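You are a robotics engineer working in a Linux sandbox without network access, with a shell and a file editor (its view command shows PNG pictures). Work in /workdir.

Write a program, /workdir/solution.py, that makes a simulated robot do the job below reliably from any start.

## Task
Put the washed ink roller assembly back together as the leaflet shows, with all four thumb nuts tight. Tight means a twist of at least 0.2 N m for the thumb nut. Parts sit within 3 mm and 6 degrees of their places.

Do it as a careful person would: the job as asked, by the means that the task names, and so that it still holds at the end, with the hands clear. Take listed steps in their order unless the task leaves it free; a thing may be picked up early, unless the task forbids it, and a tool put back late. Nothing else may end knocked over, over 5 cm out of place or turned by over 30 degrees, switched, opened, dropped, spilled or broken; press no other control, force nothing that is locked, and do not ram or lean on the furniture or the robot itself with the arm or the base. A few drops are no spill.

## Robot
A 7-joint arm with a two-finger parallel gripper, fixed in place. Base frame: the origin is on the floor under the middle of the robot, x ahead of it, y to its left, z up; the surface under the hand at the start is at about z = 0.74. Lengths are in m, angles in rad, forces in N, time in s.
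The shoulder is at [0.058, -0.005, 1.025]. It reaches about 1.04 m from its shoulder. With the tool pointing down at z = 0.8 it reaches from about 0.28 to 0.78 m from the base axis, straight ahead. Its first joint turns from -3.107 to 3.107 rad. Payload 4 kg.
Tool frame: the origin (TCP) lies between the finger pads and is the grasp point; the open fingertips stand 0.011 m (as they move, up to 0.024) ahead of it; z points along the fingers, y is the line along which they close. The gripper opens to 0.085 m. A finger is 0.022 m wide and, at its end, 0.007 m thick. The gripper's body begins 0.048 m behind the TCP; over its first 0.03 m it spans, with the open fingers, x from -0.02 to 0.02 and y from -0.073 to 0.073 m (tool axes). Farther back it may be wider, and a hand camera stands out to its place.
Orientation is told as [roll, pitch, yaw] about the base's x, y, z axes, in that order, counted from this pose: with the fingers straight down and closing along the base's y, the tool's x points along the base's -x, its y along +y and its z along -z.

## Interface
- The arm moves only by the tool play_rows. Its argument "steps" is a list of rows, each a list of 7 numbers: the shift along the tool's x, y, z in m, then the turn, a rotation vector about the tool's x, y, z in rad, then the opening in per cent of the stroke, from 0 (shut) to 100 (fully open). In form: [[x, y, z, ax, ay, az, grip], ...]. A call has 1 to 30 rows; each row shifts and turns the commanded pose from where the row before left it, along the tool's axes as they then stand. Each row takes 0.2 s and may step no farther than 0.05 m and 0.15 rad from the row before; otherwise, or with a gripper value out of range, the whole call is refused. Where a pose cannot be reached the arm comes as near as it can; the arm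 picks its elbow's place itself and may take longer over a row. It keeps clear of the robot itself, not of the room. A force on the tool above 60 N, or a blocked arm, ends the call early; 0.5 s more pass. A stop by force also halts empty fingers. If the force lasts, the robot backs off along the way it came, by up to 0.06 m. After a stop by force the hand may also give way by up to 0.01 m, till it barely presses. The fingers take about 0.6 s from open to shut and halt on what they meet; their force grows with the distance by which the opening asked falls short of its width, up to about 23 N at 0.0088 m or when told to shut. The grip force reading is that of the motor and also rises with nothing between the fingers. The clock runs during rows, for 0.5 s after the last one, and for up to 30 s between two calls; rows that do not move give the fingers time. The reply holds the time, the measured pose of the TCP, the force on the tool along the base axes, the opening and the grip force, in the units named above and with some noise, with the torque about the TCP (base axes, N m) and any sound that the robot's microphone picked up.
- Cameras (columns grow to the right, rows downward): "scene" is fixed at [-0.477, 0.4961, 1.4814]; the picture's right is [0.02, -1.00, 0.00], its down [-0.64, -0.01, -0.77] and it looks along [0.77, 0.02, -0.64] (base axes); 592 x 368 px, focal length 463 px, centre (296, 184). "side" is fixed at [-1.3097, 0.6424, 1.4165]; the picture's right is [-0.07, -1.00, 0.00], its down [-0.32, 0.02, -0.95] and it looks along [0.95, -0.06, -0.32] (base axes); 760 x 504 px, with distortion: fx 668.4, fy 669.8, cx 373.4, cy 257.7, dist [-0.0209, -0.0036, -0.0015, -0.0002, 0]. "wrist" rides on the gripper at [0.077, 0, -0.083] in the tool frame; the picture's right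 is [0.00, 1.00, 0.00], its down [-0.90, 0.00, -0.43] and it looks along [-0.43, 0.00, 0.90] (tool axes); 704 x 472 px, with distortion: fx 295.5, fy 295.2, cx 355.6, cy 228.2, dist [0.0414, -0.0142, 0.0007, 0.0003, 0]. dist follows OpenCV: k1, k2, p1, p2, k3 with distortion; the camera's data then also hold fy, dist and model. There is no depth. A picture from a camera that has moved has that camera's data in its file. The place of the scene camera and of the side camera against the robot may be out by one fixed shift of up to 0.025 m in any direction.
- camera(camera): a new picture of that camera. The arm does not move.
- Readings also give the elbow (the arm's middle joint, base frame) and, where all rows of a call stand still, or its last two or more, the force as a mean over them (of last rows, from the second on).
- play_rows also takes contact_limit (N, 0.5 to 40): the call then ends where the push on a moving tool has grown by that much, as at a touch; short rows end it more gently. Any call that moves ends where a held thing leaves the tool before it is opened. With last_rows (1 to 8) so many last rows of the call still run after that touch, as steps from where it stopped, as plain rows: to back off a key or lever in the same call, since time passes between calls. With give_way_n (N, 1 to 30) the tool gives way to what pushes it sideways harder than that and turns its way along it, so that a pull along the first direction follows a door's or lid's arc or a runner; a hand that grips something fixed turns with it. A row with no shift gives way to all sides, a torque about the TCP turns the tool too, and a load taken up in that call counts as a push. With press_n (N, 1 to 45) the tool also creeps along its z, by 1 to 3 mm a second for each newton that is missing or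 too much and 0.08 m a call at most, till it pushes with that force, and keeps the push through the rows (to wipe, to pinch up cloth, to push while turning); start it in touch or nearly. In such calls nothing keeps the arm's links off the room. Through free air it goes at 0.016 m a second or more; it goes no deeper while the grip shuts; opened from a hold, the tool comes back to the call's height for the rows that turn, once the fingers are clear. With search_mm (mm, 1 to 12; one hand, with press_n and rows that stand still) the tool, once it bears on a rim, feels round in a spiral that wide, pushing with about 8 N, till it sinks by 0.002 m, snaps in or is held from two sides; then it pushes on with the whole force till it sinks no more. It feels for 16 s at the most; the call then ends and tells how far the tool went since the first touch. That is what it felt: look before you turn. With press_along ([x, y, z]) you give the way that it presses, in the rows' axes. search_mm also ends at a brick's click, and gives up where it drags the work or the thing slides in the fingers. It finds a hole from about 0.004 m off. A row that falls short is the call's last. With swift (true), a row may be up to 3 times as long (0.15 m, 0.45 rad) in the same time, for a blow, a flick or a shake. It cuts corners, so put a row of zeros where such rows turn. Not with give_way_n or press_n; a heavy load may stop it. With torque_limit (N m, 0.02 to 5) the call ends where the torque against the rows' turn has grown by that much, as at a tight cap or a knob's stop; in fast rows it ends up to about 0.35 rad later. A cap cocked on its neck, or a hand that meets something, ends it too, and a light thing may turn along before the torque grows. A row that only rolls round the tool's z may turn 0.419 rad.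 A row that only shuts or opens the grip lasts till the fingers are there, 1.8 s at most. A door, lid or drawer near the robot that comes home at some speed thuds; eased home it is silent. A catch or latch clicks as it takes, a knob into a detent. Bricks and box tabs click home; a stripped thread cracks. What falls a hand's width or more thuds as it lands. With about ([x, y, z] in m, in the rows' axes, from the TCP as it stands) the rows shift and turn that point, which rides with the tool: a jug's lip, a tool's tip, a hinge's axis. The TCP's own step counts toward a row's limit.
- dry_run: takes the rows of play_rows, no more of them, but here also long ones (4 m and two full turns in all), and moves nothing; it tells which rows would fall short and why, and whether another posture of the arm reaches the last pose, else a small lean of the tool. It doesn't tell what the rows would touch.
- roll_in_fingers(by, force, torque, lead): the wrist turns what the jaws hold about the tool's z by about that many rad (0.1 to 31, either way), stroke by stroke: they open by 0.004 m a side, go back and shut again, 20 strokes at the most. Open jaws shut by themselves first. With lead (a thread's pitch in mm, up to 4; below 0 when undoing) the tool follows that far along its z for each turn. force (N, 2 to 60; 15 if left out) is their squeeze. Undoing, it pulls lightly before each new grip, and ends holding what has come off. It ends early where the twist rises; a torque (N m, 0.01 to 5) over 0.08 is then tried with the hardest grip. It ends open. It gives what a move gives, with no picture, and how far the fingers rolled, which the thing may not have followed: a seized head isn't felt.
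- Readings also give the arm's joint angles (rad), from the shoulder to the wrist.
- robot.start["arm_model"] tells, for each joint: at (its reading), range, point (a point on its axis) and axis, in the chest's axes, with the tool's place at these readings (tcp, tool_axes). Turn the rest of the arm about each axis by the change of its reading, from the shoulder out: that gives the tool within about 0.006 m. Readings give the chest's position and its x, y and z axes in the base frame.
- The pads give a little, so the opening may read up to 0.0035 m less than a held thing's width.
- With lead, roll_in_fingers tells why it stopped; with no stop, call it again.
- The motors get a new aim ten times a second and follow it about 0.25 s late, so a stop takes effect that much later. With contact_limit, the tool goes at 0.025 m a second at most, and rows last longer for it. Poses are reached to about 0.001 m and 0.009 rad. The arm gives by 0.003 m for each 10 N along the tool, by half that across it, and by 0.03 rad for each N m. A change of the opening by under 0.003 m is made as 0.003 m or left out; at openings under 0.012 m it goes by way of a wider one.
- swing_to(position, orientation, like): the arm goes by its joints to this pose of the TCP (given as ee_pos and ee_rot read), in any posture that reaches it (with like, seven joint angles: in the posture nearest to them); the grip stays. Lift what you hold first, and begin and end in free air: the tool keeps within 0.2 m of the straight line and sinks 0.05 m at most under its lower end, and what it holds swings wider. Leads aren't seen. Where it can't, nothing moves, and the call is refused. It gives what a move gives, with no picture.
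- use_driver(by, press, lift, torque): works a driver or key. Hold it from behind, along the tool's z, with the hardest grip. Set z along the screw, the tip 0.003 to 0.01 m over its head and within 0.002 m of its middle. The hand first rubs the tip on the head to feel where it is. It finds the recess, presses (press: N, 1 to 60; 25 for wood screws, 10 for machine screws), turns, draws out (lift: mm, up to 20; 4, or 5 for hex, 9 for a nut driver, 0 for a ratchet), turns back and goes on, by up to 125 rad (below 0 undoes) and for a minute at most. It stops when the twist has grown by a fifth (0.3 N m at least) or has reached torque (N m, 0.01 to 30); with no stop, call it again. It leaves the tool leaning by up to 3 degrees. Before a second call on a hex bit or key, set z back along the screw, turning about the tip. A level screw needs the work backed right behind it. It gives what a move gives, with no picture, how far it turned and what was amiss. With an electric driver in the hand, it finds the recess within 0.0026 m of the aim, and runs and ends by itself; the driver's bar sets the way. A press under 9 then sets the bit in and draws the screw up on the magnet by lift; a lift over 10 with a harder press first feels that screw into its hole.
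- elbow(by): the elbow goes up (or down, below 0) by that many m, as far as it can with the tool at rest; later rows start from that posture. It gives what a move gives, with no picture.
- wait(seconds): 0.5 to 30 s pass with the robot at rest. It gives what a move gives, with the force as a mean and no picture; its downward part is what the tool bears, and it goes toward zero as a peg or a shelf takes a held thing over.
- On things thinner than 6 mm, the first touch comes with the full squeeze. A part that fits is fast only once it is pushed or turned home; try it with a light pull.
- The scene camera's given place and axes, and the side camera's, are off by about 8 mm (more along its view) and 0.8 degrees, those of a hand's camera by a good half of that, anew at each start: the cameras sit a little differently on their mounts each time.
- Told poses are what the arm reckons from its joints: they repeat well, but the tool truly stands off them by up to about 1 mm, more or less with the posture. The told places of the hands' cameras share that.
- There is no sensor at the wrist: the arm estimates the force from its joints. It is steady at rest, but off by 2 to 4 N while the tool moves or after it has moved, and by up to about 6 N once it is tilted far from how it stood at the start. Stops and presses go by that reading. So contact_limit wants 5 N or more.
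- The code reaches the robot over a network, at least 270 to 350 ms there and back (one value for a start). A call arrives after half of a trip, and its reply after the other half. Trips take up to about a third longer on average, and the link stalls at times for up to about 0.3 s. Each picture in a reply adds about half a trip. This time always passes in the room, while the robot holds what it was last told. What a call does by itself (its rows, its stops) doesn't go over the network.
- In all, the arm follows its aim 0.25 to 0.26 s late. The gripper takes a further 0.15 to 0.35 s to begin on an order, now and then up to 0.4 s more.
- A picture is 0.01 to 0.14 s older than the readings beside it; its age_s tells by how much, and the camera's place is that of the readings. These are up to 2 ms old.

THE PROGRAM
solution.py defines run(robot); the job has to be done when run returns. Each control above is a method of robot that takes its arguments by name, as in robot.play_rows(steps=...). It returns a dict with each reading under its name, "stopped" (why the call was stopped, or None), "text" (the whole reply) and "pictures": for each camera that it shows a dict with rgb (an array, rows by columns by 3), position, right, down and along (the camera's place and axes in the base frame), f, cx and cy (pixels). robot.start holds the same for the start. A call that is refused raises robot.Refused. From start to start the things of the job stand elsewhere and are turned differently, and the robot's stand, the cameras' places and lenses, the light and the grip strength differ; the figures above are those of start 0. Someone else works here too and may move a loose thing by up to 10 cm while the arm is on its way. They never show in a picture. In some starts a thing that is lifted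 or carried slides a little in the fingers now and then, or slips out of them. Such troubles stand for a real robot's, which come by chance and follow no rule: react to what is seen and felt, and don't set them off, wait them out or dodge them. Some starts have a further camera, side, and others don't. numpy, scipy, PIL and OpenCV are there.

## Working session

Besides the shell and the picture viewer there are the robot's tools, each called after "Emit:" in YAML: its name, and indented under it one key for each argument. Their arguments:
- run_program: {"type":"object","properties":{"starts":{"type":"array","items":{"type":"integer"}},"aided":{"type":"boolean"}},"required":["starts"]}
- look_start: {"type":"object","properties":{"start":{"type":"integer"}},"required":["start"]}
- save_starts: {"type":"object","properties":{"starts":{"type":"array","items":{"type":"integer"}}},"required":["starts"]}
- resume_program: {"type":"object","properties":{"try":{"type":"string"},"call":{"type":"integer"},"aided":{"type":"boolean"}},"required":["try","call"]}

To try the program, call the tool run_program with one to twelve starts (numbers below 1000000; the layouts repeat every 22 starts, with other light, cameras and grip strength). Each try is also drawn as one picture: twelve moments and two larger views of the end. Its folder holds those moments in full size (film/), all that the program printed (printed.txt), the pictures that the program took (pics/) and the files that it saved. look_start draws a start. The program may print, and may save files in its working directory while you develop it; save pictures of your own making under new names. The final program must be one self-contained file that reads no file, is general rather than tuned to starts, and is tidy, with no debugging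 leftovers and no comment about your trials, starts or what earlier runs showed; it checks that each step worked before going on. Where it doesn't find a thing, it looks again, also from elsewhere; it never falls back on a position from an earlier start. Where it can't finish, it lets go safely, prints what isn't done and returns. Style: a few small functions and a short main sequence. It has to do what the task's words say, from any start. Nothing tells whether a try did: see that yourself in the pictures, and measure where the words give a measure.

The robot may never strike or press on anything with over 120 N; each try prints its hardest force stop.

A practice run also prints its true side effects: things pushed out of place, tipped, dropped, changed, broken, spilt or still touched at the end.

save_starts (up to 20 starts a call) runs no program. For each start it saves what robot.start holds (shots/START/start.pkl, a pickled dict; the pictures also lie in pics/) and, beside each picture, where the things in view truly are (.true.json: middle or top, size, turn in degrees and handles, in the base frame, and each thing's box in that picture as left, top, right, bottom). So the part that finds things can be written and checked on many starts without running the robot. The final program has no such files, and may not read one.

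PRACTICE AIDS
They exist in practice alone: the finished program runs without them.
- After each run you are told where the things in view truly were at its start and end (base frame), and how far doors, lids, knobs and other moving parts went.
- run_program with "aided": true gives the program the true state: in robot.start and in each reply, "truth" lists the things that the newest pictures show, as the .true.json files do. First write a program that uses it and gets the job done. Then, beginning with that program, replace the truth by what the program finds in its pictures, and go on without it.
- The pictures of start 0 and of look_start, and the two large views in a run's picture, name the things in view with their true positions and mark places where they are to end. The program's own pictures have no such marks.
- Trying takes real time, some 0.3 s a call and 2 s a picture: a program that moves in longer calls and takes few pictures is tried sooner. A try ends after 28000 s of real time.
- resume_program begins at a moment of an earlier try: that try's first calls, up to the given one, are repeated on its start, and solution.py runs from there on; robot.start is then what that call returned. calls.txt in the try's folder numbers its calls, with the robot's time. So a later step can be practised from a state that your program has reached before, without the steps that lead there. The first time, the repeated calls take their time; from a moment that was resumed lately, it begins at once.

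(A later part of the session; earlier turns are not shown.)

```bash
cd /workdir; cat src/d_motion.py src/e_bench.py
```

```text
# ---------------------------------------------------------------- moving

def polar(tool):
    """A tool pose as radius, azimuth, height, two parts of its lean, and the wrist's roll."""
    x, y, _ = tool[:3, 3] - SHOULDER
    azimuth = np.arctan2(y, x)
    turn = spin(2, -azimuth)[:3, :3] @ tool[:3, :3] @ FINGERS_DOWN
    lean = unit(np.cross(UP, turn[:, 2])) * angle_between(UP, turn[:, 2])
    level = pose(turn=-lean)[:3, :3] @ turn
    return np.array([np.hypot(x, y), azimuth, tool[2, 3], *lean[:2], np.arctan2(-level[1, 0], -level[0, 0])])


def from_polar(radius, azimuth, height, lean_x, lean_y, roll):
    return (pose(SHOULDER * (1, 1, 0), (0, 0, azimuth)) @ pose((radius, 0, height), (lean_x, lean_y, 0))
            @ spin(2, roll - np.pi) @ pose(turn=FINGERS_DOWN))


def lean_of(tool):
    return angle_between(tool[:3, 2], -UP)


def wrist_of(tool):
    return tool[:3, 3] - WRIST_TO_TCP * tool[:3, 2] - SHOULDER


def reachable(tool):
    """Whether the arm reaches a pose with its elbow up and its wrist joints off their stops."""
    wrist = wrist_of(tool)
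    span, radius = np.linalg.norm(wrist), np.hypot(*wrist[:2])
    if span > LONGEST_REACH or radius < 0.24:
        return False
    slope = np.arctan2(wrist[2], radius) - np.arccos((FOREARM ** 2 + span ** 2 - UPPER_ARM ** 2) / (2 * FOREARM * span))
    forearm = np.r_[unit(wrist[:2]) * np.cos(slope), np.sin(slope)]
    return 0.3 < angle_between(forearm, tool[:3, 2]) < 2.0 and abs(polar(tool)[5]) < 2.75 - lean_of(tool)


def over_table(tool, opening):
    """How high the lowest part of the hand is over the plane z = 0."""
    return apply(tool, hand_shape(round(opening / MM), True).points)[:, 2].min()


def gap(shape, place, things):
    """The least distance from a shape to any of the things, up to 3 cm."""
    points, least = apply(place, shape.points), 0.03
    for thing in things:
        bulk = thing.kind.bulk
        near = points[np.linalg.norm(points - thing.pose[:3, 3], axis=1) < bulk.size + 0.03]
        if len(near):
            least = min(least, bulk.distance(apply(inv(thing.pose), near)).min(),
                        shape.distance(apply(inv(place) @ thing.pose, bulk.points)).min())
    return least


def line(start, goal, step):
    """Poses on the straight way to a goal, at most a step apart."""
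    shift, turn = goal[:3, 3] - start[:3, 3], rotvec(inv(start) @ goal)
    count = int(max(np.linalg.norm(shift) / step, np.linalg.norm(turn) / 0.1)) + 1
    return [pose(shift * share) @ start @ pose(turn=turn * share) for share in np.arange(1, count + 1) / count]


def arc(start, goal):
    """Poses on the way round the shoulder between two polar poses, drawn in where it is too far."""
    change = goal - start
    length = np.linalg.norm(change[:3] * (1, max(start[0], goal[0]), 1))
    turn = np.linalg.norm(change[3:5]) + abs(change[1] + change[5]) + 0.3 * abs(change[1])
    count = int(max(length / 0.035, turn / 0.125)) + 1
    poses = []
    for share in np.arange(1, count + 1) / count:
        point = start + change * share
        while np.linalg.norm(wrist_of(from_polar(*point))) > LONGEST_REACH + 3 * MM:
            point[0] -= 2 * MM
        poses.append(from_polar(*point))
    return poses


def routes(start, goal, lowest):
    """Ways up, across and down between two polar poses, the lowest and most direct first."""
    for height, radius in product(lowest + np.arange(0, 0.22, 0.03), (1.0, 0.58, 0.45)):
        ends = [np.r_[end[:2], max(end[2], height), end[3:]] for end in (start, goal)]
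        inner = [np.r_[min(end[0], radius), end[1:]] for end in ends]
        corners = [start, ends[0], *inner, ends[1], goal]
        legs = [arc(a, b) for a, b in zip(corners, corners[1:]) if not np.allclose(a, b)]
        yield [tool for leg in legs for tool in leg + leg[-1:]][:-1] or [from_polar(*goal)]


class Arm:
    """The robot's calls, with poses given in the base frame."""

    def __init__(self, robot):
        self.robot, self.reading = robot, robot.start
        self.aim = STROKE       # the opening that the next rows ask for

    @property
    def tool(self):
        turn = Rotation.from_euler('xyz', self.reading['ee_rot']).as_matrix()
        return pose(self.reading['ee_pos'], turn @ FINGERS_DOWN)

    @property
    def opening(self):
        return self.reading['opening']

    @property
    def stance(self):
        """The tool's polar pose, with the roll counted as the last joint counts it."""
        stance = polar(self.tool)
        stance[5] += 2 * np.pi * round((self.reading['joint angles'][6] - stance[5]) / (2 * np.pi))
        return stance

    def call(self, name, **arguments):
        """Make a call that moves, and tell why it stopped if it did."""
        try:
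            self.reading = getattr(self.robot, name)(**arguments)
        except self.robot.Refused as refusal:
            raise Trouble(f'{name} was refused: {refusal}') from None
        return self.reading['stopped']

    def play(self, poses, **options):
        """Go through the poses, and tell why the arm stopped short if it did."""
        steps = [inv(a) @ b for a, b in zip([self.tool] + poses, poses)]
        grip = min(100 * self.aim / STROKE, 100)
        rows = [[float(value) for value in (*step[:3, 3], *rotvec(step), grip)] for step in steps]
        for first in range(0, len(rows), 30):
            stopped = self.call('play_rows', steps=rows[first:first + 30], **options)
            if stopped:
                return stopped
        return None

    def feel(self, *goals, gentle=8 * MM):
        """Go by straight ways until something is touched, slowly at the end; tell how far too high it ended."""
        last = ([self.tool] + list(goals))[-2]
        slow = pose(unit(last[:3, 3] - goals[-1][:3, 3]) * min(gentle, apart(last, goals[-1]))) @ goals[-1]
        corners = [self.tool, *goals[:-1], slow]
        poses = [tool for a, b in zip(corners, corners[1:]) for tool in line(a, b, 0.03)]
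        self.play(poses + line(slow, goals[-1], 2 * MM), contact_limit=7)
        return self.tool[2, 3] - goals[-1][2, 3]

    def go(self, goal, step=0.015):
        return self.play(line(self.tool, goal, step))

    def jaws(self, opening):
        self.aim = opening
        self.play([self.tool])

    def straighten(self):
        """Take up the posture with the elbow up and the wrist's roll near its middle."""
        azimuth = self.stance[1]
        tool = from_polar(0.45, azimuth, 1.1, 0, 0, 1.57)
        angles = Rotation.from_matrix(tool[:3, :3] @ FINGERS_DOWN).as_euler('xyz')
        self.call('swing_to', position=tool[:3, 3].tolist(), orientation=angles.tolist(),
                  like=[float(azimuth), 0.3, 0, 1.4, 0, 1.4, 1.57])


# ---------------------------------------------------------------- knowing where things are

def best(pairs):
    return max(pairs, key=lambda pair: pair[0], default=(0.0, None))


def refit(kind, place, views, others, reaches=(6, 4, 3, 2, 1.5), slack=None):
    """The match and pose of a thing near this pose; with no slack given, it keeps its height and tilt."""
    if slack is None:
        slack = np.r_[~upright_axis(place) * 3 * MM, upright_axis(place) * 0.1]
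    place = fit(kind.shape, place, views, slack, others, reaches)
    return match(kind, place, views, others), place


class Bench:
    """What is known of the things on the table, and the looks and moves that go by it."""

    def __init__(self, robot):
        self.arm = Arm(robot)
        self.things = []
        self.level = TABLE_Z
        self.mount = Mount(robot.start['pictures']['wrist'], self.arm.tool)
        self.table = None       # the sides of the part of the table that is known
        self.held = None        # the thing in the fingers
        self.hold = None        # its pose in the tool frame
        self.lost = None        # a thing that has to be found again
        scene = robot.start['pictures']['scene']
        along = np.array(scene['along'])
        spot = scene['position'] + along * (TABLE_Z - scene['position'][2]) / along[2] - SHOULDER
        self.azimuth = np.arctan2(spot[1], spot[0])     # where the scene camera looks

    @property
    def frame(self):
        return next(thing for thing in self.things if thing.kind is FRAME)

    @property
    def middle(self):
        return from_polar(0.56, self.azimuth, self.level, 0, 0, 0)[:3, 3]

    def loose(self, *kinds):
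        return [thing for thing in self.things if thing.kind in kinds and thing.seat is None]

    def missing(self, kind):
        return kind.count - sum(thing.kind is kind for thing in self.things)

    def in_seat(self, kind, seat):
        return next((thing for thing in self.things
                     if thing.kind is kind and thing.seat is not None and apart(thing.seat, seat) < 0.01), None)

    def besides(self, *left_out):
        return [thing for thing in self.things if thing not in left_out]

    def room(self, tool, opening, *left_out, hold=None):
        """The least distance from the hand, and from what it holds, to the things and the table."""
        things = self.besides(self.held, *left_out)
        least = min(gap(hand_shape(round(opening / MM), True), tool, things),
                    over_table(tool, opening) - self.level + 4 * MM)
        return least if hold is None else min(least, gap(self.held.kind.bulk, tool @ hold, things))

    def is_free(self, kind, place, margin, *left_out):
        """Whether a thing at this pose would keep a margin to all others, a roller's rack aside."""
        others = self.besides(*left_out, *(self.loose(RACK) if kind in ROLLERS else ()))
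        middle = apply(place, kind.bulk.middle[None])
        return gap(kind.bulk, place, others) > margin and all(
            other.kind.bulk.distance(apply(inv(other.pose), middle))[0] > 0 for other in others)

    def clear_height(self, tool):
        """The TCP's height at which the hand, turned like this, and what it holds pass over the frame."""
        points = hand_shape(round(self.arm.aim / MM)).points
        if self.held is not None:
            points = np.r_[points, apply(self.hold, self.held.kind.bulk.points)]
        return self.level + CLEAR - (points @ tool[2, :3]).min()

    def rise(self):
        tool = self.arm.tool
        if tool[2, 3] < self.clear_height(tool):
            self.arm.go(raised(tool, self.clear_height(tool) - tool[2, 3]))
            self.check_hold()

    def move(self, goal):
        """Take the tool straight up, then on a way that is clear of everything to a pose."""
        arm, start = self.arm, self.arm.tool
        opening = max(arm.opening, arm.aim)
        margin = min(0.012, 0.7 * max(min(self.room(end, opening, hold=self.hold) for end in (start, goal)), 0) - MM)
        for poses in routes(arm.stance, polar(goal), self.clear_height(goal)):
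            aside = (tool for tool in poses if not np.allclose(tool[:2], start[:2], atol=1e-4))
            if all(self.room(tool, opening, hold=self.hold) > margin for tool in aside):
                stopped = arm.play(poses)
                self.check_hold()
                if apart(arm.tool, goal) > 0.015:
                    raise Trouble(f'the arm stopped on its way: {stopped}')
                return
        raise Trouble('no clear way for the hand')

    def check_hold(self):
        """Keep the held thing's pose up to date, and notice when it has left the fingers."""
        if self.held is None:
            return
        self.held.pose = self.arm.tool @ self.hold
        gone = 'left the' in (self.arm.reading['stopped'] or '')
        if gone or self.arm.opening < width_of(self.held.kind, self.hold) - 5 * MM:
            lost, self.held, self.hold = self.held, None, None
            self.lose(lost, 'slipped out of the fingers')

    def forget(self, thing):
        """Have a thing looked for again; a roller may have gone with its rack and the other rollers."""
        self.things = self.besides(thing, *(self.loose(RACK, *ROLLERS) if thing.kind in ROLLERS else ()))
        self.lost = thing

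    def lose(self, thing, how):
        self.forget(thing)
        raise Trouble(f'the {thing.kind.name} {how}')

    def view(self):
        """A new view. The pads hide none of a flat-sided thing that they hold, but some of a nut's knurl."""
        picture = self.arm.robot.camera(camera='wrist')['pictures']['wrist']
        wider = 0 if self.held is None else -2 * MM if self.held.kind is NUT else 4 * MM
        return View(picture, self.mount, self.arm.opening + wider)

    def look_at(self, point, distance, rolls):
        """Views of a point with the wrist rolled each of these ways, as far as there is room."""
        azimuth = np.arctan2(point[1], point[0] - SHOULDER[0])
        for roll in rolls:
            turns = [from_polar(0, azimuth, 0, 0, -lean * DEG, roll) for lean in (0, 10, 20, 30, 40)]
            tools = (pose(point - apply(turn, CAMERA_PLACE + (distance + more) * CAMERA_AXIS)) @ turn
                     for turn, more in product(turns, (0, 0.03, 0.06)))
            tool = next((tool for tool in tools if reachable(tool) and self.room(tool, STROKE) > 0.02), None)
            if tool is not None:
                self.move(tool)
                yield self.view()

    def scan(self, radius, roll):
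        """Views along an arc over the table."""
        views = []
        self.arm.aim = STROKE
        for offset in (-52, -32, -12, 8, 28, 48)[::1 if self.arm.stance[1] < self.azimuth else -1]:
            self.move(from_polar(radius, self.azimuth + offset * DEG, 1.04, 0, 0, roll))
            views.append(self.view())
        return views

    def notches(self, kind):
        """The places that the rack has for a thing of this kind."""
        return [rack.pose @ seat_at(0, y, NOTCH_Z) for rack in self.loose(RACK) for y in NOTCHES_Y if kind in ROLLERS]

    def find(self, kind, views, middle, half, lies, least=LIKELY, slack=None):
        """Search a square of the table for the missing things of a kind that lie in one of these ways."""
        if self.missing(kind) == 0:
            return
        middle, count = np.r_[middle[:2], self.level], self.missing(kind) + max(12 // len(lies), 3)
        guesses = [guess for lie in lies for guess in sweep(kind, lie, views, middle, half, self.things, count)]
        reaches = (10, 6, 4, 3, 2) if kind.cell > 3 else (4, 3, 2, 1.5)
        found = [refit(kind, guess, views, self.things, reaches, slack) for guess in guesses + self.notches(kind)]
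        for score, place in sorted(found, key=lambda pair: -pair[0]):
            if self.missing(kind) and score > least and self.is_free(kind, place, -3 * MM):
                self.things.append(Thing(kind, place))

    def see(self, thing, view):
        """Measure a loose thing anew where it is thought to lie."""
        score, place = best(refit(thing.kind, thing.pose, [view], self.besides(thing), reaches)
                            for reaches in ((4, 3, 2, 1.5), (10, 6, 4, 3, 2, 1.5)))
        if score < SURE:
            self.lose(thing, 'is not where it was')
        thing.pose = place

    def see_held(self, view):
        """Measure how far the held thing has sunk between the pads, or else has slid and turned there."""
        kind, place, across = self.held.kind, view.tool @ self.hold, np.abs(self.hold[1, :3]) > 0.7
        sinking = np.r_[(3 * upright_axis(place) + across) * MM, 0, 0, 0]
        sliding = np.r_[np.where(across, 1, 3) * MM, 0.1 * across]
        sunk = best(refit(kind, raised(place, -depth * MM), [view], (), slack=sinking) for depth in (0, 4, 8))
        slides = product((0, -4 * MM, 4 * MM), (0, 4 * MM), (0, -0.15, 0.15))
        slid = best(refit(kind, view.tool @ pose((x, 0, z), (0, turn, 0)) @ self.hold, [view], (), slack=sliding)
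                    for x, z, turn in slides)
        self.held.pose = (slid if slid[0] > sunk[0] + 0.15 else sunk)[1]
        self.hold = inv(view.tool) @ self.held.pose

    def sits(self, thing, views):
        """Whether views show a thing down in its seat rather than above it or not at all."""
        scores = [refit(thing.kind, raised(thing.pose, height * MM), views, self.besides(thing), (2, 1.5))[0]
                  for height in (0, 5, 10, 20)]
        return scores[0] > LIKELY and np.argmax(scores) == 0

    def with_frame_at(self, place):
        """The things other than the frame, as they would be with the frame at this pose."""
        return [thing if thing.seat is None else Thing(thing.kind, place @ thing.seat)
                for thing in self.besides(self.frame)]

    def place_frame(self, place):
        self.frame.pose = place
        for thing in self.things:
            if thing.seat is not None:
                thing.pose = place @ thing.seat

    def see_frame(self, view):
        """Measure the frame anew, and tell whether it still stands where it stood."""
        score, place = refit(FRAME, self.frame.pose, [view], self.with_frame_at(self.frame.pose))
        if score > LIKELY:
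            self.place_frame(place)
        return score > LIKELY

    def find_frame(self):
        """Look for the frame from three sides, and give those views."""
        last = self.frame.pose
        self.rise()
        views = list(self.look_at(last[:3, 3], 0.34, (1.5, 0, -1.5)))
        guesses = [last] + sweep(FRAME, pose(), views, last[:3, 3], 0.14, [], 4)
        guesses = [guess @ spin(2, np.pi * (guess[:3, 0] @ last[:3, 0] < 0)) for guess in guesses]
        score, place = best(refit(FRAME, guess, views, self.with_frame_at(guess), (10, 6, 4, 3, 2, 1.5))
                            for guess in guesses)
        if score < LIKELY:
            raise Trouble('the frame was not found again')
        self.place_frame(place)
        return views

    def calibrate(self, views):
        """Find how the camera sits on the hand from views of the frame."""
        slack = [5 * MM, 5 * MM, 0, 0, 0, 0.05]
        self.frame.pose = fit(FRAME.shape, self.frame.pose, views, slack, self.besides(self.frame),
                              (12, 8, 5, 3, 2, 1.5), mount_slack=[4 * MM] * 3 + [0.012] * 3)

    def touch_plate(self):
        """Measure the table's height by touching the frame's plate; tell whether the frame was there."""
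        tip = tip_ahead(0.02) + PLATE_TOP * MM
        tools = [from_polar(*polar(self.frame.pose)[:2], self.level + tip, 0, 0, roll) for roll in (1.6, 0.8, 0, -0.8)]
        tool = max(tools, key=lambda tool: round(self.room(raised(tool, 0.02), 0.02), 2))
        self.arm.aim = 0.02
        self.move(raised(tool, 0.04))
        self.arm.feel(raised(tool, -0.012), gentle=0.02)
        level = self.arm.tool[2, 3] - tip
        there = abs(level - self.level) < 0.01 and self.see_frame(self.view())
        if there:
            self.level = self.frame.pose[2, 3] = level
        self.rise()
        self.arm.aim = STROKE
        return there


SCANS = ((0.56, 1.57), (0.62, -1.57), (0.5, 0.0))       # radius and wrist roll of each look over the table


def find_frame_first(bench):
    """Look over the table until the frame and the leaflet, the two tall things, are found."""
    for radius, roll in SCANS:
        views = bench.scan(radius, roll)
        bench.things = [Thing(FRAME, sweep(FRAME, pose(), views, bench.middle, 0.35, [], 1)[0])]
        bench.calibrate(views)
        bench.find(LEAFLET, views, bench.frame.pose[:3, 3], 0.3, [pose()])
        if match(FRAME, bench.frame.pose, views) > SURE and bench.loose(LEAFLET) and bench.touch_plate():
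            return views
        bench.mount.true = bench.mount.told
    raise Trouble('the frame and the leaflet were not found')


def survey(bench):
    """Find all the things, the table's height and how the camera sits."""
    bench.arm.straighten()
    views = find_frame_first(bench)
    for view in bench.look_at(bench.frame.pose[:3, 3] + 0.03 * UP, 0.27, (2.3, 1.2, 0, -1.2, -2.3)):
        views.append(view)
        bench.calibrate(views)
    bench.things = [bench.frame]
    for kind in KINDS:
        bench.find(kind, views, bench.middle, 0.6, [usual_lie(kind)])
    corners = np.vstack([apply(thing.pose, thing.kind.shape.points)[:, :2] for thing in bench.things])
    bench.table = ConvexHull(corners).equations


def find_again(bench, lost):
    """Look round where a thing was last: on the table, however it may lie, and then on top of other things."""
    kind, spot = lost.kind, np.r_[lost.pose[:2, 3], bench.level]
    views = list(bench.look_at(spot, 0.28, (1.5, 0, -1.5)))
    for racked in (RACK, *ROLLERS) if kind in ROLLERS else ():
        bench.find(racked, views, spot, 0.25, [usual_lie(racked)], SURE)
    bench.find(kind, views, spot, 0.16, kind.lies, SURE)
    higher = [raised(lie, height * MM) for lie, height in product(kind.lies, range(7, 100, 9))]
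    bench.find(kind, views, spot, 0.1, higher, SURE, [4 * MM] * 3 + [0.2] * 3)


def look_closer(bench, thing):
    """Tell from close views all round which way up a thing lies."""
    kind = thing.kind
    views = list(bench.look_at(apply(thing.pose, kind.bulk.middle), 0.17, (-2.3, -0.8, 0.8, 2.3)))
    centred = pose(kind.bulk.middle)
    flips = [centred @ spin(axis, angle) @ inv(centred) for axis, angle in ((0, 0), (0, np.pi))]
    score, place = best(refit(kind, thing.pose @ flip, views, bench.besides(thing), (4, 3, 2, 1.5)) for flip in flips)
    if score > LIKELY:
        thing.pose = place


def look_for(bench, kind):
    """Look for a thing that has gone from its place, and if none of a kind is at hand, look everywhere."""
    if bench.lost is not None:
        bench.rise()
        lost, bench.lost, bench.arm.aim = bench.lost, None, STROKE
        known = bench.besides()
        find_again(bench, lost)
        for thing in bench.besides(*known):
            if thing.kind.turns:
                look_closer(bench, thing)
    for radius, roll in SCANS[::-1]:
        if not bench.loose(kind):
            bench.find(kind, bench.scan(radius, roll), bench.middle, 0.6, [usual_lie(kind)] + kind.lies)
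    if not bench.loose(kind):
        raise Trouble(f'no {kind.name} was found')
```

```bash
cd /workdir; cat src/f_plan.py src/g_job.py
```

```text
# ---------------------------------------------------------------- choosing grips and places

def twins(kind, place):
    """Turns, other than end for end, that leave a thing at this pose as it was."""
    if round_from_above(kind, place):
        return [spin(2, angle * DEG) for angle in range(0, 180, 30)]
    return [spin(0, angle * DEG) for angle in ((0, -12, 12, -24, 24) if kind in ROLLERS else (0,))]


def holds(thing):
    """Ways to hold a thing that is taken from where it lies, as its pose in the tool frame."""
    points, middle = apply(thing.pose, thing.kind.bulk.points), apply(thing.pose, thing.kind.bulk.middle)
    lowest = max(points[:, 2].max() - thing.kind.depth * MM, points[:, 2].min() + 2 * MM)
    axes = [thing.pose[:3, 1]] if thing.kind is NUT else thing.pose[:3, :3].T
    axes = [axis for axis in axes if abs(axis[2]) < 0.5 and np.ptp(points @ axis) < 0.07]
    for pitch, axis, side in product(PITCHES, axes, SIDES):
        ahead = unit(np.cross(axis * side, -UP))
        turn = pose(turn=np.c_[ahead, axis * side, np.cross(ahead, axis * side)]) @ spin(1, pitch * DEG)
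        edge = -PAD if pitch > 0 else PAD
        corner = np.r_[middle[:2], lowest] + ahead * edge * max(0, 1 - abs(pitch) / 45)
        yield inv(pose(corner) @ turn @ pose((-edge, 0, -tip_ahead(np.ptp(points @ axis))))) @ thing.pose


class Grip(NamedTuple):
    tool: np.ndarray
    hold: np.ndarray
    opening: float


def skewed(thing, angle):
    middle = pose(apply(thing.pose, thing.kind.bulk.middle))
    return middle @ spin(2, angle) @ inv(middle) @ thing.pose


def within_reach(tool):
    """Whether the hand can come to a pose along its fingers, and leave it upward."""
    return all(map(reachable, (tool, backed(tool, HOVER), raised(tool, 0.03))))


def grips(bench, thing):
    """The grips that can take a thing: the upright and roomy ones first, then those that turn it as they shut."""
    kind, turns, options, tight = thing.kind, twins(thing.kind, thing.pose), [], []
    skews = np.arange(-4, 5) / 4 if kind is BAR else (0,) if len(turns) > 1 else (0, -0.25, 0.25)
    for hold, twin, skew in product(holds(thing), turns, skews):
        opening = (width_of(kind, hold) + 2 * PAD * abs(np.sin(skew))) / np.cos(skew) + PLAY
        grip = Grip(skewed(thing, skew) @ twin @ inv(hold), hold, opening)
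        options.append((lean_of(grip.tool) + 2 * abs(skew) + 0.01 * abs(polar(grip.tool)[5]), skew, grip))
    for _, skew, grip in sorted(options, key=lambda option: option[0]):
        swept = (skewed(thing, skew * share) for share in (1, 0.5) if skew)
        if not within_reach(grip.tool) or not all(bench.is_free(kind, place, 2 * MM, thing) for place in swept):
            continue
        room = min(bench.room(backed(grip.tool, back), grip.opening, thing) for back in (0, 0.02, 0.04, HOVER))
        if room > 5 * MM:
            yield grip
        elif room > 1.5 * MM:
            tight.append((room, grip))
    yield from (grip for _, grip in sorted(tight, key=lambda option: -option[0]))


def seating(bench, thing, seat, hold):
    """The thing's pose in the frame at which it is best let go from this hold, or None."""
    kind, found = thing.kind, []
    if abs(hold[1, kind.across]) < 0.9 or angle_between(hold[:3, 2], -UP) > kind.pitch * DEG:
        return None
    for end, twin in product((0, np.pi), twins(kind, seat)):
        for height in np.arange(kind.drop + 1) * MM:
            place = raised(seat, height) @ spin(2, end) @ twin
            tool = bench.frame.pose @ place @ inv(hold)
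            if not (reachable(tool) and reachable(raised(tool, CLEAR - place[2, 3] - kind.bulk.points[:, 2].min()))):
                break
            if bench.room(tool, width_of(kind, hold) + PLAY, thing) > MM:
                found.append((lean_of(tool) + 20 * height + 0.01 * abs(polar(tool)[5]), place))
                break
    return min(found, key=lambda entry: entry[0])[1] if found else None


def lies_from(kind, hold):
    """The ways in which a thing that is held like this can be stood on the table, the most upright first."""
    return [lie for lie in kind.lies if over_table(lie @ inv(hold), width_of(kind, hold) + PLAY) > MM]


def can_be_righted(bench, thing, place):
    """Whether a thing at this pose would be upright, or could be taken and stood more upright."""
    there = Thing(thing.kind, place)
    return tilt_of(place) < 0.5 or any(tilt_of(lie) < tilt_of(place) - 0.5
                                       for grip in grips(bench, there) for lie in lies_from(thing.kind, grip.hold))


def free_spots(bench, thing):
    """Spots on the table within easy reach, the roomiest first."""
    spots = [from_polar(radius, bench.azimuth + offset * DEG, bench.level, 0, 0, 0)[:3, 3]
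             for radius, offset in product(np.arange(0.42, 0.69, 0.03), range(-66, 54, 3))]
    reach = np.linalg.norm(thing.kind.bulk.points[:, :2], axis=1).max()
    spots = np.array([spot for spot in spots if (bench.table @ np.r_[spot[:2], 1]).max() < 0.01 - 0.7 * reach])
    free = np.min([other.kind.bulk.distance(apply(inv(other.pose), spots + 5 * MM * UP))
                   for other in bench.besides(thing)], axis=0)
    merit = np.minimum(free - reach, 0.06) - 0.03 * np.linalg.norm(spots - thing.pose[:3, 3], axis=1)
    return spots[np.argsort(-merit)[:24]]


def free_place(bench, thing, hold, lie):
    """A pose in which a thing can be set down from this hold, a roller in its rack if it can be; or None."""
    kind = thing.kind
    places = [[pose(spot, (0, 0, yaw * DEG)) @ lie for yaw in range(0, 360, 30)] for spot in free_spots(bench, thing)]
    for turned in [[notch, notch @ spin(2, np.pi)] for notch in bench.notches(kind)] + places:
        for place in sorted(turned, key=lambda place: abs(polar(place @ inv(hold))[5])):
            tool = place @ inv(hold)
            if (within_reach(tool) and bench.is_free(kind, place, 0.012, thing)
                    and all(bench.room(backed(tool, back), width_of(kind, hold) + PLAY, thing) > 3 * MM
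                            for back in (0, HOVER))
                    and can_be_righted(bench, thing, place)):
                return place
    return None


def stroke_round(bench, nut):
    """Tool poses that turn a nut on its stud clockwise: as upright a hand as gives a full stroke."""
    strokes = [[]]
    for hold in holds(nut):
        if lean_of(inv(hold)) < NUT.pitch * DEG and max(map(len, strokes)) < 20:
            tools = [nut.pose @ spin(2, -0.12 * step) @ inv(hold) for step in range(72)]
            runs = groupby(tools, lambda tool: reachable(tool) and reachable(raised(tool, 0.03))
                           and bench.room(tool, width_of(NUT, hold) + PLAY, nut) > 2 * MM)
            strokes += [list(run) for free, run in runs if free]
    longest = max(strokes, key=len)
    if len(longest) < 8:
        raise Trouble('there is no room to turn the nut')
    return longest[max(len(longest) - 20, 0) // 2:][:20]


# ---------------------------------------------------------------- the job

def pick(bench, thing, grip):
    """Look at a thing from close by, grip it and lift it."""
    arm, kind, before = bench.arm, thing.kind, thing.pose
    arm.aim = grip.opening
    bench.move(backed(grip.tool, HOVER))
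    bench.see(thing, bench.view())
    if apart(before, thing.pose) > 6 * MM:
        raise Trouble(f'the {kind.name} has moved')
    tool = thing.pose @ inv(before) @ grip.tool
    if arm.feel(backed(tool, HOVER - 0.015), tool) < 2 * MM:
        arm.jaws(0)
        if abs(arm.opening - width_of(kind, grip.hold) + MM) < 3.5 * MM:
            bench.held, bench.hold = thing, grip.hold.copy()
            bench.hold[[0, 2], 3] += (inv(arm.tool) @ tool)[[0, 2], 3]
            arm.go(raised(arm.tool, 0.03), 0.01)
            return bench.check_hold()
        arm.jaws(grip.opening)
    arm.go(backed(tool, HOVER))
    bench.lose(thing, 'could not be gripped')


def let_go(bench):
    bench.arm.jaws(width_of(bench.held.kind, bench.hold) + PLAY)
    bench.held = bench.hold = None


def set_down(bench, place=None):
    """Stand the held thing at a place, or at any free one, and have it looked at anew."""
    arm, thing = bench.arm, bench.held
    for lie in lies_from(thing.kind, bench.hold):
        place = free_place(bench, thing, bench.hold, lie) if place is None else place
    if place is None:
        raise Trouble(f'there is no free place for the {thing.kind.name}')
    bench.move(raised(place, 0.03) @ inv(bench.hold))
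    bench.see_held(bench.view())
    tool = place @ inv(bench.hold)
    arm.feel(raised(tool, 0.015), raised(tool, -2 * MM))
    bench.check_hold()
    let_go(bench)
    arm.go(backed(arm.tool, HOVER))
    bench.forget(thing)


def fetch(bench, things):
    """Move one of these things to where it is easier to take, and stand it more upright if that can be done."""
    for thing in things:
        options = [(lie, grip) for grip in grips(bench, thing) for lie in lies_from(thing.kind, grip.hold)
                   if tilt_of(lie) < tilt_of(thing.pose) + 0.5]
        for lie, grip in sorted(options, key=lambda option: round(tilt_of(option[0]))):
            place = free_place(bench, thing, grip.hold, lie)
            if place is not None:
                pick(bench, thing, grip)
                return set_down(bench, place)
    bench.lose(things[0], 'cannot be reached')


def take(bench, kind, seat):
    """Get a thing of this kind into the fingers, held so that it can go into the seat."""
    for _ in range(6):
        look_for(bench, kind)
        things = sorted(bench.loose(kind), key=lambda thing: apart(thing.pose, bench.frame.pose))
        toppled = [thing for thing in things if tilt_of(thing.pose) > 1]
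        for thing in () if toppled else things:
            for grip in grips(bench, thing):
                if seating(bench, thing, seat, grip.hold) is not None:
                    return pick(bench, thing, grip)
        fetch(bench, toppled + things)
    raise Trouble(f'no {kind.name} can be held as its seat needs')


def aim_at(bench, seat):
    """Where in the frame the held thing is to be let go, and the tool's pose for that."""
    place = seating(bench, bench.held, seat, bench.hold)
    if place is None:
        raise Trouble(f'the {bench.held.kind.name} cannot reach its seat as it is held')
    return place, bench.frame.pose @ place @ inv(bench.hold)


def line_up(bench, seat):
    """Carry the held thing over its seat and measure it and the frame; tell whether it may go down from here."""
    _, tool = aim_at(bench, seat)
    bench.move(raised(tool, bench.clear_height(tool) - tool[2, 3]))
    view = bench.view()
    bench.see_held(view)
    return bench.see_frame(view) and np.abs(polar(aim_at(bench, seat)[1]) - polar(tool)).max() < 0.3


def lower(bench, seat):
    """Feel the held thing down into its seat and let it go; tell whether it went in."""
    arm, thing, kind = bench.arm, bench.held, bench.held.kind
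    place, tool = aim_at(bench, seat)
    beyond = 4 * MM if np.isclose(place[2, 3], seat[2, 3]) else 0
    over, end = raised(tool, seat[2, 3] - place[2, 3] + (kind.entry + 6) * MM), raised(tool, -beyond)
    short = arm.feel(raised(tool, arm.tool[2, 3] - tool[2, 3]), over, end, gentle=apart(over, end) - 3 * MM) - beyond
    bench.check_hold()
    if not bench.see_frame(bench.view()):
        return False
    if short > 2 * MM or kind.entry < 6:
        arm.play([arm.tool] * 3, press_n=10, search_mm=3, press_along=(-UP @ arm.tool[:3, :3]).tolist())
        bench.check_hold()
    if arm.tool[2, 3] - tool[2, 3] > max(2.5, kind.entry / 6) * MM:
        return False
    let_go(bench)
    thing.seat = pose(seat[:3, 3], place[:3, :3])
    bench.place_frame(bench.frame.pose)
    return True


def insert(bench, seat):
    """Put the held thing into its seat; where that fails, look at the frame from all sides and try again."""
    for _ in range(3):
        if line_up(bench, seat) and lower(bench, seat):
            return
        bench.find_frame()
    raise Trouble(f'the {bench.held.kind.name} did not go in')


def check(bench, thing):
    """Make sure by pictures that a thing sits in its seat."""
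    bench.arm.go(raised(bench.arm.tool, 0.05))
    view = bench.view()
    if not (bench.see_frame(view) and bench.sits(thing, [view])) and not bench.sits(thing, bench.find_frame()):
        bench.lose(thing, 'does not sit in its seat')


def turn_nut(arm, tools, stepwise):
    """Grip a nut, turn it, open and go back; give the twist and the opening read after each step, if asked."""
    opening, readings = arm.aim, []
    arm.jaws(0)
    if arm.opening < 0.02:
        arm.jaws(opening)
        raise Trouble('the nut is not on its stud')
    for part in [[tool] for tool in tools[1:]] if stepwise else [tools[1:]]:
        arm.play(part)
        readings.append((arm.reading['moment'][2], arm.opening))
    arm.jaws(opening)
    arm.play(tools[::-1])
    return np.array(readings).T


def tighten(bench, nut):
    """Run a nut down its stud, stroke by stroke, until the pads ride over its knurl with twist enough."""
    arm, tools, idle = bench.arm, stroke_round(bench, nut), []
    turns = np.cumsum([0] + [np.linalg.norm(rotvec(inv(a) @ b)) for a, b in zip(tools, tools[1:])]) / (2 * np.pi)
    arm.aim = 0.026 + PLAY
    bench.move(raised(tools[0], 0.03))
    if arm.feel(tools[0]) > 2 * MM:
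        raise Trouble('the fingers did not get round the nut')
    travel, top = nut.seat[2, 3] - BAR_TOP * MM, nut.seat
    for done in np.arange(0, travel / MM / THREAD_LEAD + 5, turns[-1]):
        sunk = np.minimum((done + turns) * THREAD_LEAD * MM, travel)
        idle.append(arm.reading['moment'][2])
        twists, openings = turn_nut(arm, [raised(tool, -depth) for tool, depth in zip(tools, sunk)], sunk[0] == travel)
        nut.seat = raised(top, -sunk[-1])
        if np.ptp(openings) > 0.9 * MM and np.sort(twists)[-2:].mean() - np.median(idle) > TIGHT:
            return bench.place_frame(bench.frame.pose)
    raise Trouble('the nut did not come tight')


def fit_part(bench, kind, seat):
    """Do one step of the leaflet; after any trouble, go on from what is seen then."""
    for _ in range(8):
        try:
            if bench.held is not None:
                set_down(bench)
            if bench.in_seat(kind, seat) is None:
                take(bench, kind, seat)
                insert(bench, seat)
            thing = bench.in_seat(kind, seat)
            check(bench, thing)
            if kind is NUT:
                tighten(bench, thing)
                check(bench, thing)
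            return
        except Trouble as trouble:
            print(f'{trouble}; trying again')
    raise Trouble(f'the {kind.name} could not be fitted')


def leave(bench):
    """Put down what is held and take the hand away."""
    arm = bench.arm
    with suppress(Trouble):
        if bench.held is not None:
            set_down(bench)
    with suppress(Trouble):
        if bench.held is not None:
            arm.feel(raised(arm.tool, bench.level - arm.tool[2, 3]))
            let_go(bench)
        bench.move(from_polar(0.45, arm.stance[1], 1.05, 0, 0, 1.57))


def run(robot):
    bench, steps = Bench(robot), list(STEPS)
    try:
        survey(bench)
        while steps:
            fit_part(bench, *steps[0])
            steps.pop(0)
    except Trouble as trouble:
        print(f'Stopped, as {trouble}. Not fitted: {", ".join(kind.name for kind, _ in steps)}.')
    leave(bench)
```

```bash
cd /workdir; cat tr.sh; cat dev/x_drop.py; cat dev/z_debug.py; ./tr.sh 016_start1 80 127 200
```

```text
#!/bin/bash
# tr.sh RUN FROM TO : compact trace between call numbers
awk -v a=$2 -v b=$3 '/^[0-9]/{n=$1} n>=a && n<=b' /workdir/runs/$1/trace.txt | grep -v "camera {" | sed -e 's/play_rows/pr/; s/contact_limit/cl/; s/\[.mean force[^]]*\].\]//; s/ Mz [-0-9.]*//; s/ elb [0-9.]*//; s/; the commanded pose is now the measured one//' | cut -c1-${4:-200}
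def _drop_test(robot):
    bench = Bench(robot); arm = bench.arm
    survey(bench)
    for kind in (BRONZE, NYLON, NUT, BRONZE, NUT, BAR, PAN, NYLON):
        seat = next(s for k, s in STEPS if k is kind)
        try:
            take(bench, kind, seat); thing = bench.held
            arm.go(raised(arm.tool, 0.06))
            arm.go(arm.tool @ spin(1, -0.5 if kind in (NUT, BRONZE, NYLON) else 0.1) @ spin(0, 0.3 * (kind is NYLON)))
            bench.check_hold(); let_go(bench); arm.go(raised(arm.tool, 0.02)); bench.view(); bench.forget(thing)
            others = bench.loose(kind)
            for other in others: other.seat = inv(bench.frame.pose) @ other.pose
            t0, log = _STATE['clock'], []
            for attempt in range(3):
                try:
                    if bench.held is not None: set_down(bench)
                    take(bench, kind, seat); break
                except Trouble as trouble: log.append(str(trouble))
            for other in others: other.seat = None
            if bench.held is not None:
                bench.view(); print(kind.name, '%.0fs' % (_STATE['clock'] - t0), _truth_of(bench, bench.held), log)
                thing = bench.held; set_down(bench); bench.lost = None; bench.things.append(thing)
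            else: print(kind.name, 'FAILED', log)
        except Trouble as trouble: print(kind.name, 'trouble', trouble)
    leave(bench)
_run = _drop_test


# ================================================================ development hooks
import pickle as _pickle, time as _time, os as _os, traceback as _tb, resource as _res
_LOG = open('trace.txt', 'w', buffering=1)
_REC = []
_KNOWN = {'clock', 'ee_pos', 'ee_rot', 'wrist_force', 'moment', 'opening', 'gripper_force', 'joint angles', 'elbow',
          'chest position', 'chest axes', "joints allow a turn about the tool's z of"}
_STATE = {'clock': 0.0}
def dbg(*a):
    print('   #', *a, file=_LOG)
def _p(T): return '(%.4f %.4f %.4f y%.1f)' % (*T[:3, 3], np.degrees(np.arctan2(T[1, 0], T[0, 0])))
def _d(A, B):
    D = inv(A) @ B
    return 'd(%.1f %.1f %.1f)mm (%.1f %.1f %.1f)deg' % (*D[:3, 3] * 1000, *np.degrees(rotvec(D)))
class _Proxy:
    def __init__(s, robot):
        s._r = robot; s.start = robot.start; s.Refused = robot.Refused; s.n = 0
    def __getattr__(s, name):
        f = getattr(s._r, name)
        def call(**kw):
            s.n += 1
            opts = {k: v for k, v in kw.items() if k not in ('steps', 'position', 'orientation', 'like')}
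            try: r = f(**kw)
            except s.Refused as e:
                print(s.n, name, 'REFUSED', e, file=_LOG); _REC.append((name, kw, str(e))); raise
            slim = dict(r); slim['pictures'] = {c: {k: v for k, v in p.items() if k != 'rgb'} for c, p in r.get('pictures', {}).items()}
            _REC.append((name, kw, slim))
            if 'truth' in r: _STATE['truth'] = r['truth']
            if 'ee_pos' in r:
                _STATE['clock'] = r['clock']
                extra = [l for l in r['text'].split('\n') if l.split(':')[0] not in _KNOWN and l.strip() and not l.startswith('stopped')]
                print(s.n, name, len(kw.get('steps', [])), opts or '', 't%.0f' % r['clock'], np.round(r['ee_pos'], 4), 'F', r['wrist_force'], 'Mz', r['moment'][2], 'op %.1f' % (r['opening'] * 1000),
                      'q3,7 %.2f %.2f' % (r['joint angles'][2], r['joint angles'][6]), 'elb %.2f' % r['elbow'][2], r['stopped'] or '', extra or '', file=_LOG)
            else: print(s.n, name, opts, file=_LOG)
            return r
        return call
_find = Bench.find
def _find2(s, kind, *a, **k):
    n = len(s.things); t = _time.process_time(); out = _find(s, kind, *a, **k)
    if _time.process_time() - t > 0.05:
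        dbg('find', kind.name, [(_p(x.pose), 'tilt %.0f' % np.degrees(tilt_of(x.pose)), round(match(x.kind, x.pose, a[0], s.besides(x)), 2)) for x in s.things[n:]], 'cpu %.1f' % (_time.process_time() - t))
    return out
Bench.find = _find2
_cal = Bench.calibrate
def _cal2(s, views, *a):
    _cal(s, views, *a); dbg('cal', _p(s.frame.pose), _d(s.mount.told, s.mount.true), 'match %.2f' % match(FRAME, s.frame.pose, views[-1:]))
Bench.calibrate = _cal2
_init = Bench.__init__
def _init2(s, *a):
    _init(s, *a); _STATE['bench'] = s
Bench.__init__ = _init2
def _wrap(owner, name, after):
    f = owner[name] if isinstance(owner, dict) else getattr(owner, name)
    def g(*a, **k):
        return after(f, *a, **k)
    if isinstance(owner, dict): owner[name] = g
    else: setattr(owner, name, g)
def _see(f, s, thing, view):
    before = thing.pose
    try: f(s, thing, view)
    finally: dbg('see', thing.kind.name, _p(thing.pose), _d(before, thing.pose), 'match %.2f' % match(thing.kind, thing.pose, [view], s.besides(thing)))
_wrap(Bench, 'see', _see)
def _truth_of(s, thing):
    """true centre minus believed centre in the tool frame, and tilt"""
    tr = _STATE.get('truth')
    if not tr: return ''
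    pts = thing.kind.bulk.points; c = apply(thing.pose, (pts.min(0) + pts.max(0)) / 2)
    same = [x for x in tr if x['name'] == thing.kind.name]
    if not same: return 'truth none'
    x = min(same, key=lambda x: np.linalg.norm(np.array(x['centre']) - c)); d = np.array(x['centre']) - c
    return 'TRUE base%s tool%s tilt %s' % (np.round(d * 1000, 1), np.round(d @ s.arm.tool[:3, :3] * 1000, 1), x['tilt'])
def _see_held(f, s, view):
    before = s.hold; f(s, view); h = s.hold
    dbg('held', s.held.kind.name, 'shift (%.1f %.1f %.1f)' % tuple((h[:3, 3] - before[:3, 3]) * 1000), 'turn %.1f' % np.degrees(rotvec(h @ inv(before))[1]), 'match %.2f' % match(s.held.kind, view.tool @ h, [view]), _truth_of(s, s.held))
    _EV.append(('held', len(_REC), s.held.kind.name, before, h))
_wrap(Bench, 'see_held', _see_held)
def _sits(f, s, thing, views):
    out = f(s, thing, views)
    dbg('sits', out, np.round([refit(thing.kind, raised(thing.pose, h * MM), views, s.besides(thing), (2, 1.5))[0] for h in (0, 5, 10, 20)], 2))
    return out
_wrap(Bench, 'sits', _sits)
def _turn(f, arm, tools, stepwise):
    out = f(arm, tools, stepwise)
    if stepwise: dbg('twists', out[0].round(2).tolist(), 'ptp %.1f' % (np.ptp(out[1]) * 1000))
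    return out
_wrap(globals(), 'turn_nut', _turn)
def _closer(f, s, thing):
    global refit
    old = refit; sc = []
    def spy(*a, **k):
        r = old(*a, **k); sc.append(round(r[0], 3)); return r
    refit = spy
    try: f(s, thing)
    finally: refit = old
    dbg('closer', thing.kind.name, sc, 'tilt %.0f' % np.degrees(tilt_of(thing.pose)), thing.pose[:3, 2].round(1), _truth_of(s, thing))
_wrap(globals(), 'look_closer', _closer)
def _see_frame(f, s, view):
    before = s.frame.pose
    try: return f(s, view)
    finally: dbg('frame', _p(s.frame.pose), _d(before, s.frame.pose), 'match %.2f' % match(FRAME, s.frame.pose, [view], s.besides(s.frame)), _truth_of(s, s.frame))
_wrap(Bench, 'see_frame', _see_frame)
def _check(f, s, thing):
    try: return f(s, thing)
    finally:
        dbg('checked', thing.kind.name, _truth_of(s, thing))
        _EV.append(('checked', len(_REC), s.things.index(thing) if thing in s.things else -1, [(t.kind.name, t.pose, t.seat) for t in s.things]))
_wrap(globals(), 'check', _check)
_EV = []
def _step(name):
    def g(f, bench, *a, **k):
        dbg('==', name, *[x.kind.name + _p(x.pose) if isinstance(x, Thing) else x.name if isinstance(x, Kind) else 'lean %.0f' % np.degrees(lean_of(x.tool)) if isinstance(x, Grip) else '' for x in a])
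        _EV.append(('step', len(_REC), name, [(t.kind.name, t.pose, t.seat) for t in bench.things], bench.hold))
        try: return f(bench, *a, **k)
        except Trouble as t:
            dbg('!! Trouble in', name, t); raise
    _wrap(globals(), name, g)
for _n in ('fit_part', 'pick', 'set_down', 'insert', 'tighten', 'find_again', 'leave'): _step(_n)
def _feel(f, s, *goals, **k):
    out = f(s, *goals, **k); dbg('feel short %.1f' % (out * 1000), _d(goals[-1], s.tool)); return out
_wrap(Arm, 'feel', _feel)
_run = run
def run(robot):
    try:
        _run(_Proxy(robot))
    except Exception:
        print(_tb.format_exc()[-900:]); dbg(_tb.format_exc())
    b = _STATE['bench']
    start = dict(robot.start); start['pictures'] = {c: {k: v for k, v in p.items() if k != 'rgb'} for c, p in start['pictures'].items()}
    _pickle.dump(dict(start=start, calls=_REC, events=_EV, mount=inv(b.mount.told) @ b.mount.true, fixed=True, level=b.level, things=[(t.kind.name, t.pose, t.seat) for t in b.things]), open('rec.pkl', 'wb'))
    print('things %d clock %.0f cpu %.0f rss %d' % (len(b.things), _STATE['clock'], _time.process_time(), _res.getrusage(0).ru_maxrss // 1024))
80 pr 19  t205 [0.2569 0.6308 0.828 ] F [0.5, -2.6, 1.2] op 85.3 q3,7 -0.81 1.98  
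   # closer bronze bearing [0.532, 0.447] tilt 0 [0. 0. 1.] TRUE base[-0.2  0.3  0.2] tool[ 0.1  0.4 -0.2] tilt 0
   # == pick nylon bearing(0.1802 0.4176 0.7398 y85.3) lean 0
82 pr 30  t213 [0.1884 0.4386 0.8759] F [0.5, -1.8, -1.9] op 29.3 q3,7 -0.14 -1.08  
83 pr 5  t215 [0.1813 0.4173 0.845 ] F [0.9, -1.0, -2.1] op 29.3 q3,7 -0.04 -1.39  
   # see nylon bearing (0.1802 0.4174 0.7398 y85.2) d(-0.2 -0.0 -0.0)mm (0.0 0.0 -0.1)deg match 0.61
85 pr 7 {'cl': 7} t219 [0.18   0.4176 0.7806] F [0.0, -0.1, 0.5] op 29.3 q3,7 -0.04 -1.42  
   # feel short 0.5 d(-0.2 -0.1 -0.5)mm (0.0 -0.1 0.1)deg
86 pr 1  t221 [0.1804 0.4178 0.7809] F [1.1, -0.7, -1.4] op 18.7 q3,7 -0.04 -1.42  
87 pr 4  t222 [0.1804 0.418  0.8105] F [1.6, -0.3, -2.5] op 18.7 q3,7 -0.04 -1.42  
88 pr 5  t224 [0.18   0.4172 0.8708] F [0.4, 0.2, -1.4] op 18.7 q3,7 -0.05 -1.41  
89 pr 6  t226 [0.1794 0.4171 0.8703] F [0.5, -1.3, -1.1] op 18.7 q3,7 -0.46 -0.69  
90 pr 1  t228 [0.1798 0.4169 0.8702] F [0.5, -1.4, -0.8] op 29.3 q3,7 -0.46 -0.69  
91 pr 2  t229 [0.1803 0.4168 0.8909] F [1.2, -1.8, -1.0] op 29.3 q3,7 -0.45 -0.73  
   # == find_again nylon bearing(0.1618 0.4309 0.8358 y76.5)
93 pr 29  t236 [0.1207 0.4441 0.9086] F [1.6, -0.8, -0.7] op 85.3 q3,7 -0.89 0.91  
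95 pr 13  t240 [0.1709 0.4734 0.9088] F [0.1, -0.4, -1.8] op 85.3 q3,7 -0.47 -0.26  
97 pr 13  t244 [0.2051 0.4237 0.9081] F [0.1, -1.1, -0.8] op 85.3 q3,7 -0.11 -1.46  
   # find nylon bearing [('(0.1480 0.5057 0.7493 y111.9)', 'tilt 90', 0.45)] cpu 2.9
99 pr 10  t250 [0.128  0.5144 0.8207] F [0.1, 0.4, -1.0] op 85.3 q3,7 0.07 -2.24  
101 pr 19  t256 [0.1273 0.5092 0.8185] F [0.4, -0.2, 0.2] op 85.3 q3,7 -0.30 -1.03  
103 pr 19  t261 [0.1334 0.5082 0.8191] F [0.8, -1.1, -0.6] op 85.3 q3,7 -0.70 0.30  
105 pr 19  t266 [0.1341 0.5141 0.8192] F [0.8, -0.2, 0.5] op 85.3 q3,7 -1.03 1.63  
   # closer nylon bearing [0.436, 0.306] tilt 90 [-0.9  0.3  0. ] TRUE base[ 0.   0.4 -0.3] tool[-0.2  0.3  0.3] tilt 90
   # == pick nylon bearing(0.1480 0.5058 0.7493 y104.6) lean 32
107 pr 17  t271 [0.0902 0.5153 0.8239] F [0.9, -1.6, -0.9] op 42.8 q3,7 -0.64 0.60  
   # see nylon bearing (0.1486 0.5062 0.7493 y49.4) d(0.0 -0.5 -0.5)mm (-0.7 0.0 -0.0)deg match 0.45
109 pr 7 {'cl': 7} t276 [0.1256 0.5121 0.7674] F [-0.3, -1.1, 0.2] op 42.8 q3,7 -0.59 0.56  
   # feel short -0.6 d(-0.2 -0.1 0.8)mm (-0.2 0.2 0.1)deg
110 pr 1  t278 [0.1255 0.5122 0.7676] F [0.0, -1.1, 0.4] op 26.5 q3,7 -0.59 0.56  
111 pr 4  t280 [0.1261 0.5118 0.7982] F [0.6, -1.2, -1.4] op 26.5 q3,7 -0.62 0.60  
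   # == set_down 
112 pr 30  t286 [0.036  0.444  0.8753] F [-0.9, -2.1, 1.1] op 26.5 q3,7 -0.56 -2.54  ["out of reach, approached as far as the arm can: row 26 (row 26: the arm would meet the robot's body; short by 0.0
113 pr 2  t287 [0.0373 0.4427 0.8728] F [-0.4, -1.9, 0.9] op 26.5 q3,7 -0.56 -2.55  ["out of reach, approached as far as the arm can: row 1 (row 1: the arm would meet the robot's body; short by 0.025 
   # !! Trouble in set_down the arm stopped on its way: None
   # == set_down
114 pr 9  t288 [0.0371 0.443  0.8742] F [-0.9, 0.1, 0.3] op 26.5 q3,7 -0.56 -2.54  ["out of reach, approached as far as the arm can: row 3 (row 3: the arm would meet the robot's body; short by 0.005 m
   # !! Trouble in set_down the arm stopped on its way: None
   # == set_down
115 pr 9  t290 [0.0371 0.4429 0.8742] F [-1.1, -0.2, 0.1] op 26.5 q3,7 -0.56 -2.54  ["out of reach, approached as far as the arm can: row 3 (row 3: the arm would meet the robot's body; short by 0.005 
   # !! Trouble in set_down the arm stopped on its way: None
   # == set_down
117 pr 9  t292 [0.0371 0.4429 0.8742] F [-0.8, -0.2, 0.3] op 26.5 q3,7 -0.56 -2.54  ["out of reach, approached as far as the arm can: row 3 (row 3: the arm would meet the robot's body; short by 0.005 
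   # !! Trouble in set_down the arm stopped on its way: None
   # == pick thumb nut(-0.0541 0.5526 0.7398 y-0.3) lean 0
118 pr 16  t293 [0.0371 0.4429 0.8742] F [-0.9, -0.1, 0.3] op 36.5 q3,7 -0.56 -2.54  ["out of reach, approached as far as the arm can: row 1 (row 1: the arm would meet the robot's body; short by 0.014
   # !! Trouble in pick the arm stopped on its way: None
   # == pick bronze bearing(0.1428 0.3878 0.7398 y89.4) lean 0
119 pr 24  t295 [0.0371 0.4429 0.8742] F [-0.8, -0.2, 0.3] op 29.3 q3,7 -0.56 -2.54  ["out of reach, approached as far as the arm can: row 1 (row 1: the arm would meet the robot's body; short by 0.014
   # !! Trouble in pick the arm stopped on its way: None
   # == pick thumb nut(-0.0541 0.5526 0.7398 y-0.3) lean 0
120 pr 16  t296 [0.0371 0.4429 0.8742] F [-0.8, -0.2, 0.4] op 36.5 q3,7 -0.56 -2.54  ["out of reach, approached as far as the arm can: row 1 (row 1: the arm would meet the robot's body; short by 0.014
   # !! Trouble in pick the arm stopped on its way: None
   # == pick keeper bar(0.0326 0.5740 0.7398 y133.9) lean 0
121 pr 21  t298 [0.0371 0.4429 0.8742] F [-0.6, -0.2, 0.3] op 28.5 q3,7 -0.56 -2.54  ["out of reach, approached as far as the arm can: row 1 (row 1: the arm would meet the robot's body; short by 0.014
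   # !! Trouble in pick the arm stopped on its way: None
   # == pick drip pan(0.2961 0.2358 0.7398 y30.6) lean 0
122 pr 21  t300 [0.0371 0.4429 0.8742] F [-0.8, -0.3, 0.4] op 66.5 q3,7 -0.56 -2.54  ["out of reach, approached as far as the arm can: row 1 (row 1: the arm would meet the robot's body; short by 0.014
   # !! Trouble in pick the arm stopped on its way: None
   # == pick nylon bearing(0.1255 0.5720 0.7398 y-5.7) lean 0
123 pr 15  t301 [0.0371 0.4429 0.8742] F [-0.8, -0.3, 0.3] op 29.3 q3,7 -0.56 -2.54  ["out of reach, approached as far as the arm can: row 1 (row 1: the arm would meet the robot's body; short by 0.014
   # !! Trouble in pick the arm stopped on its way: None
   # == leave
   # == set_down
124 pr 9  t303 [0.0371 0.4429 0.8742] F [-0.9, -0.2, 0.3] op 29.3 q3,7 -0.56 -2.54  ["out of reach, approached as far as the arm can: row 3 (row 3: the arm would meet the robot's body; short by 0.005 
   # !! Trouble in set_down the arm stopped on its way: None
125 pr 9 {'cl': 7} t306 [0.0371 0.4431 0.8176] F [-1.2, -1.4, 2.0] op 29.3 q3,7 -0.53 -2.71  ["out of reach, approached as far as the arm can: row 3 (row 3: the arm would meet the robot's body; short 
   # feel short 77.8 d(59.5 19.7 -46.1)mm (0.0 0.0 -0.0)deg
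126 pr 1  t307 [0.0371 0.4432 0.8178] F [-0.9, -1.2, 1.8] op 36.5 q3,7 -0.53 -2.71  
127 pr 28  t309 [0.0369 0.4429 0.8615] F [-0.8, -1.3, -1.3] op 36.5 q3,7 -0.68 -2.56  ["out of reach, approached as far as the arm can: row 2 (row 2: the arm would meet the robot's body; short by 0.01
```

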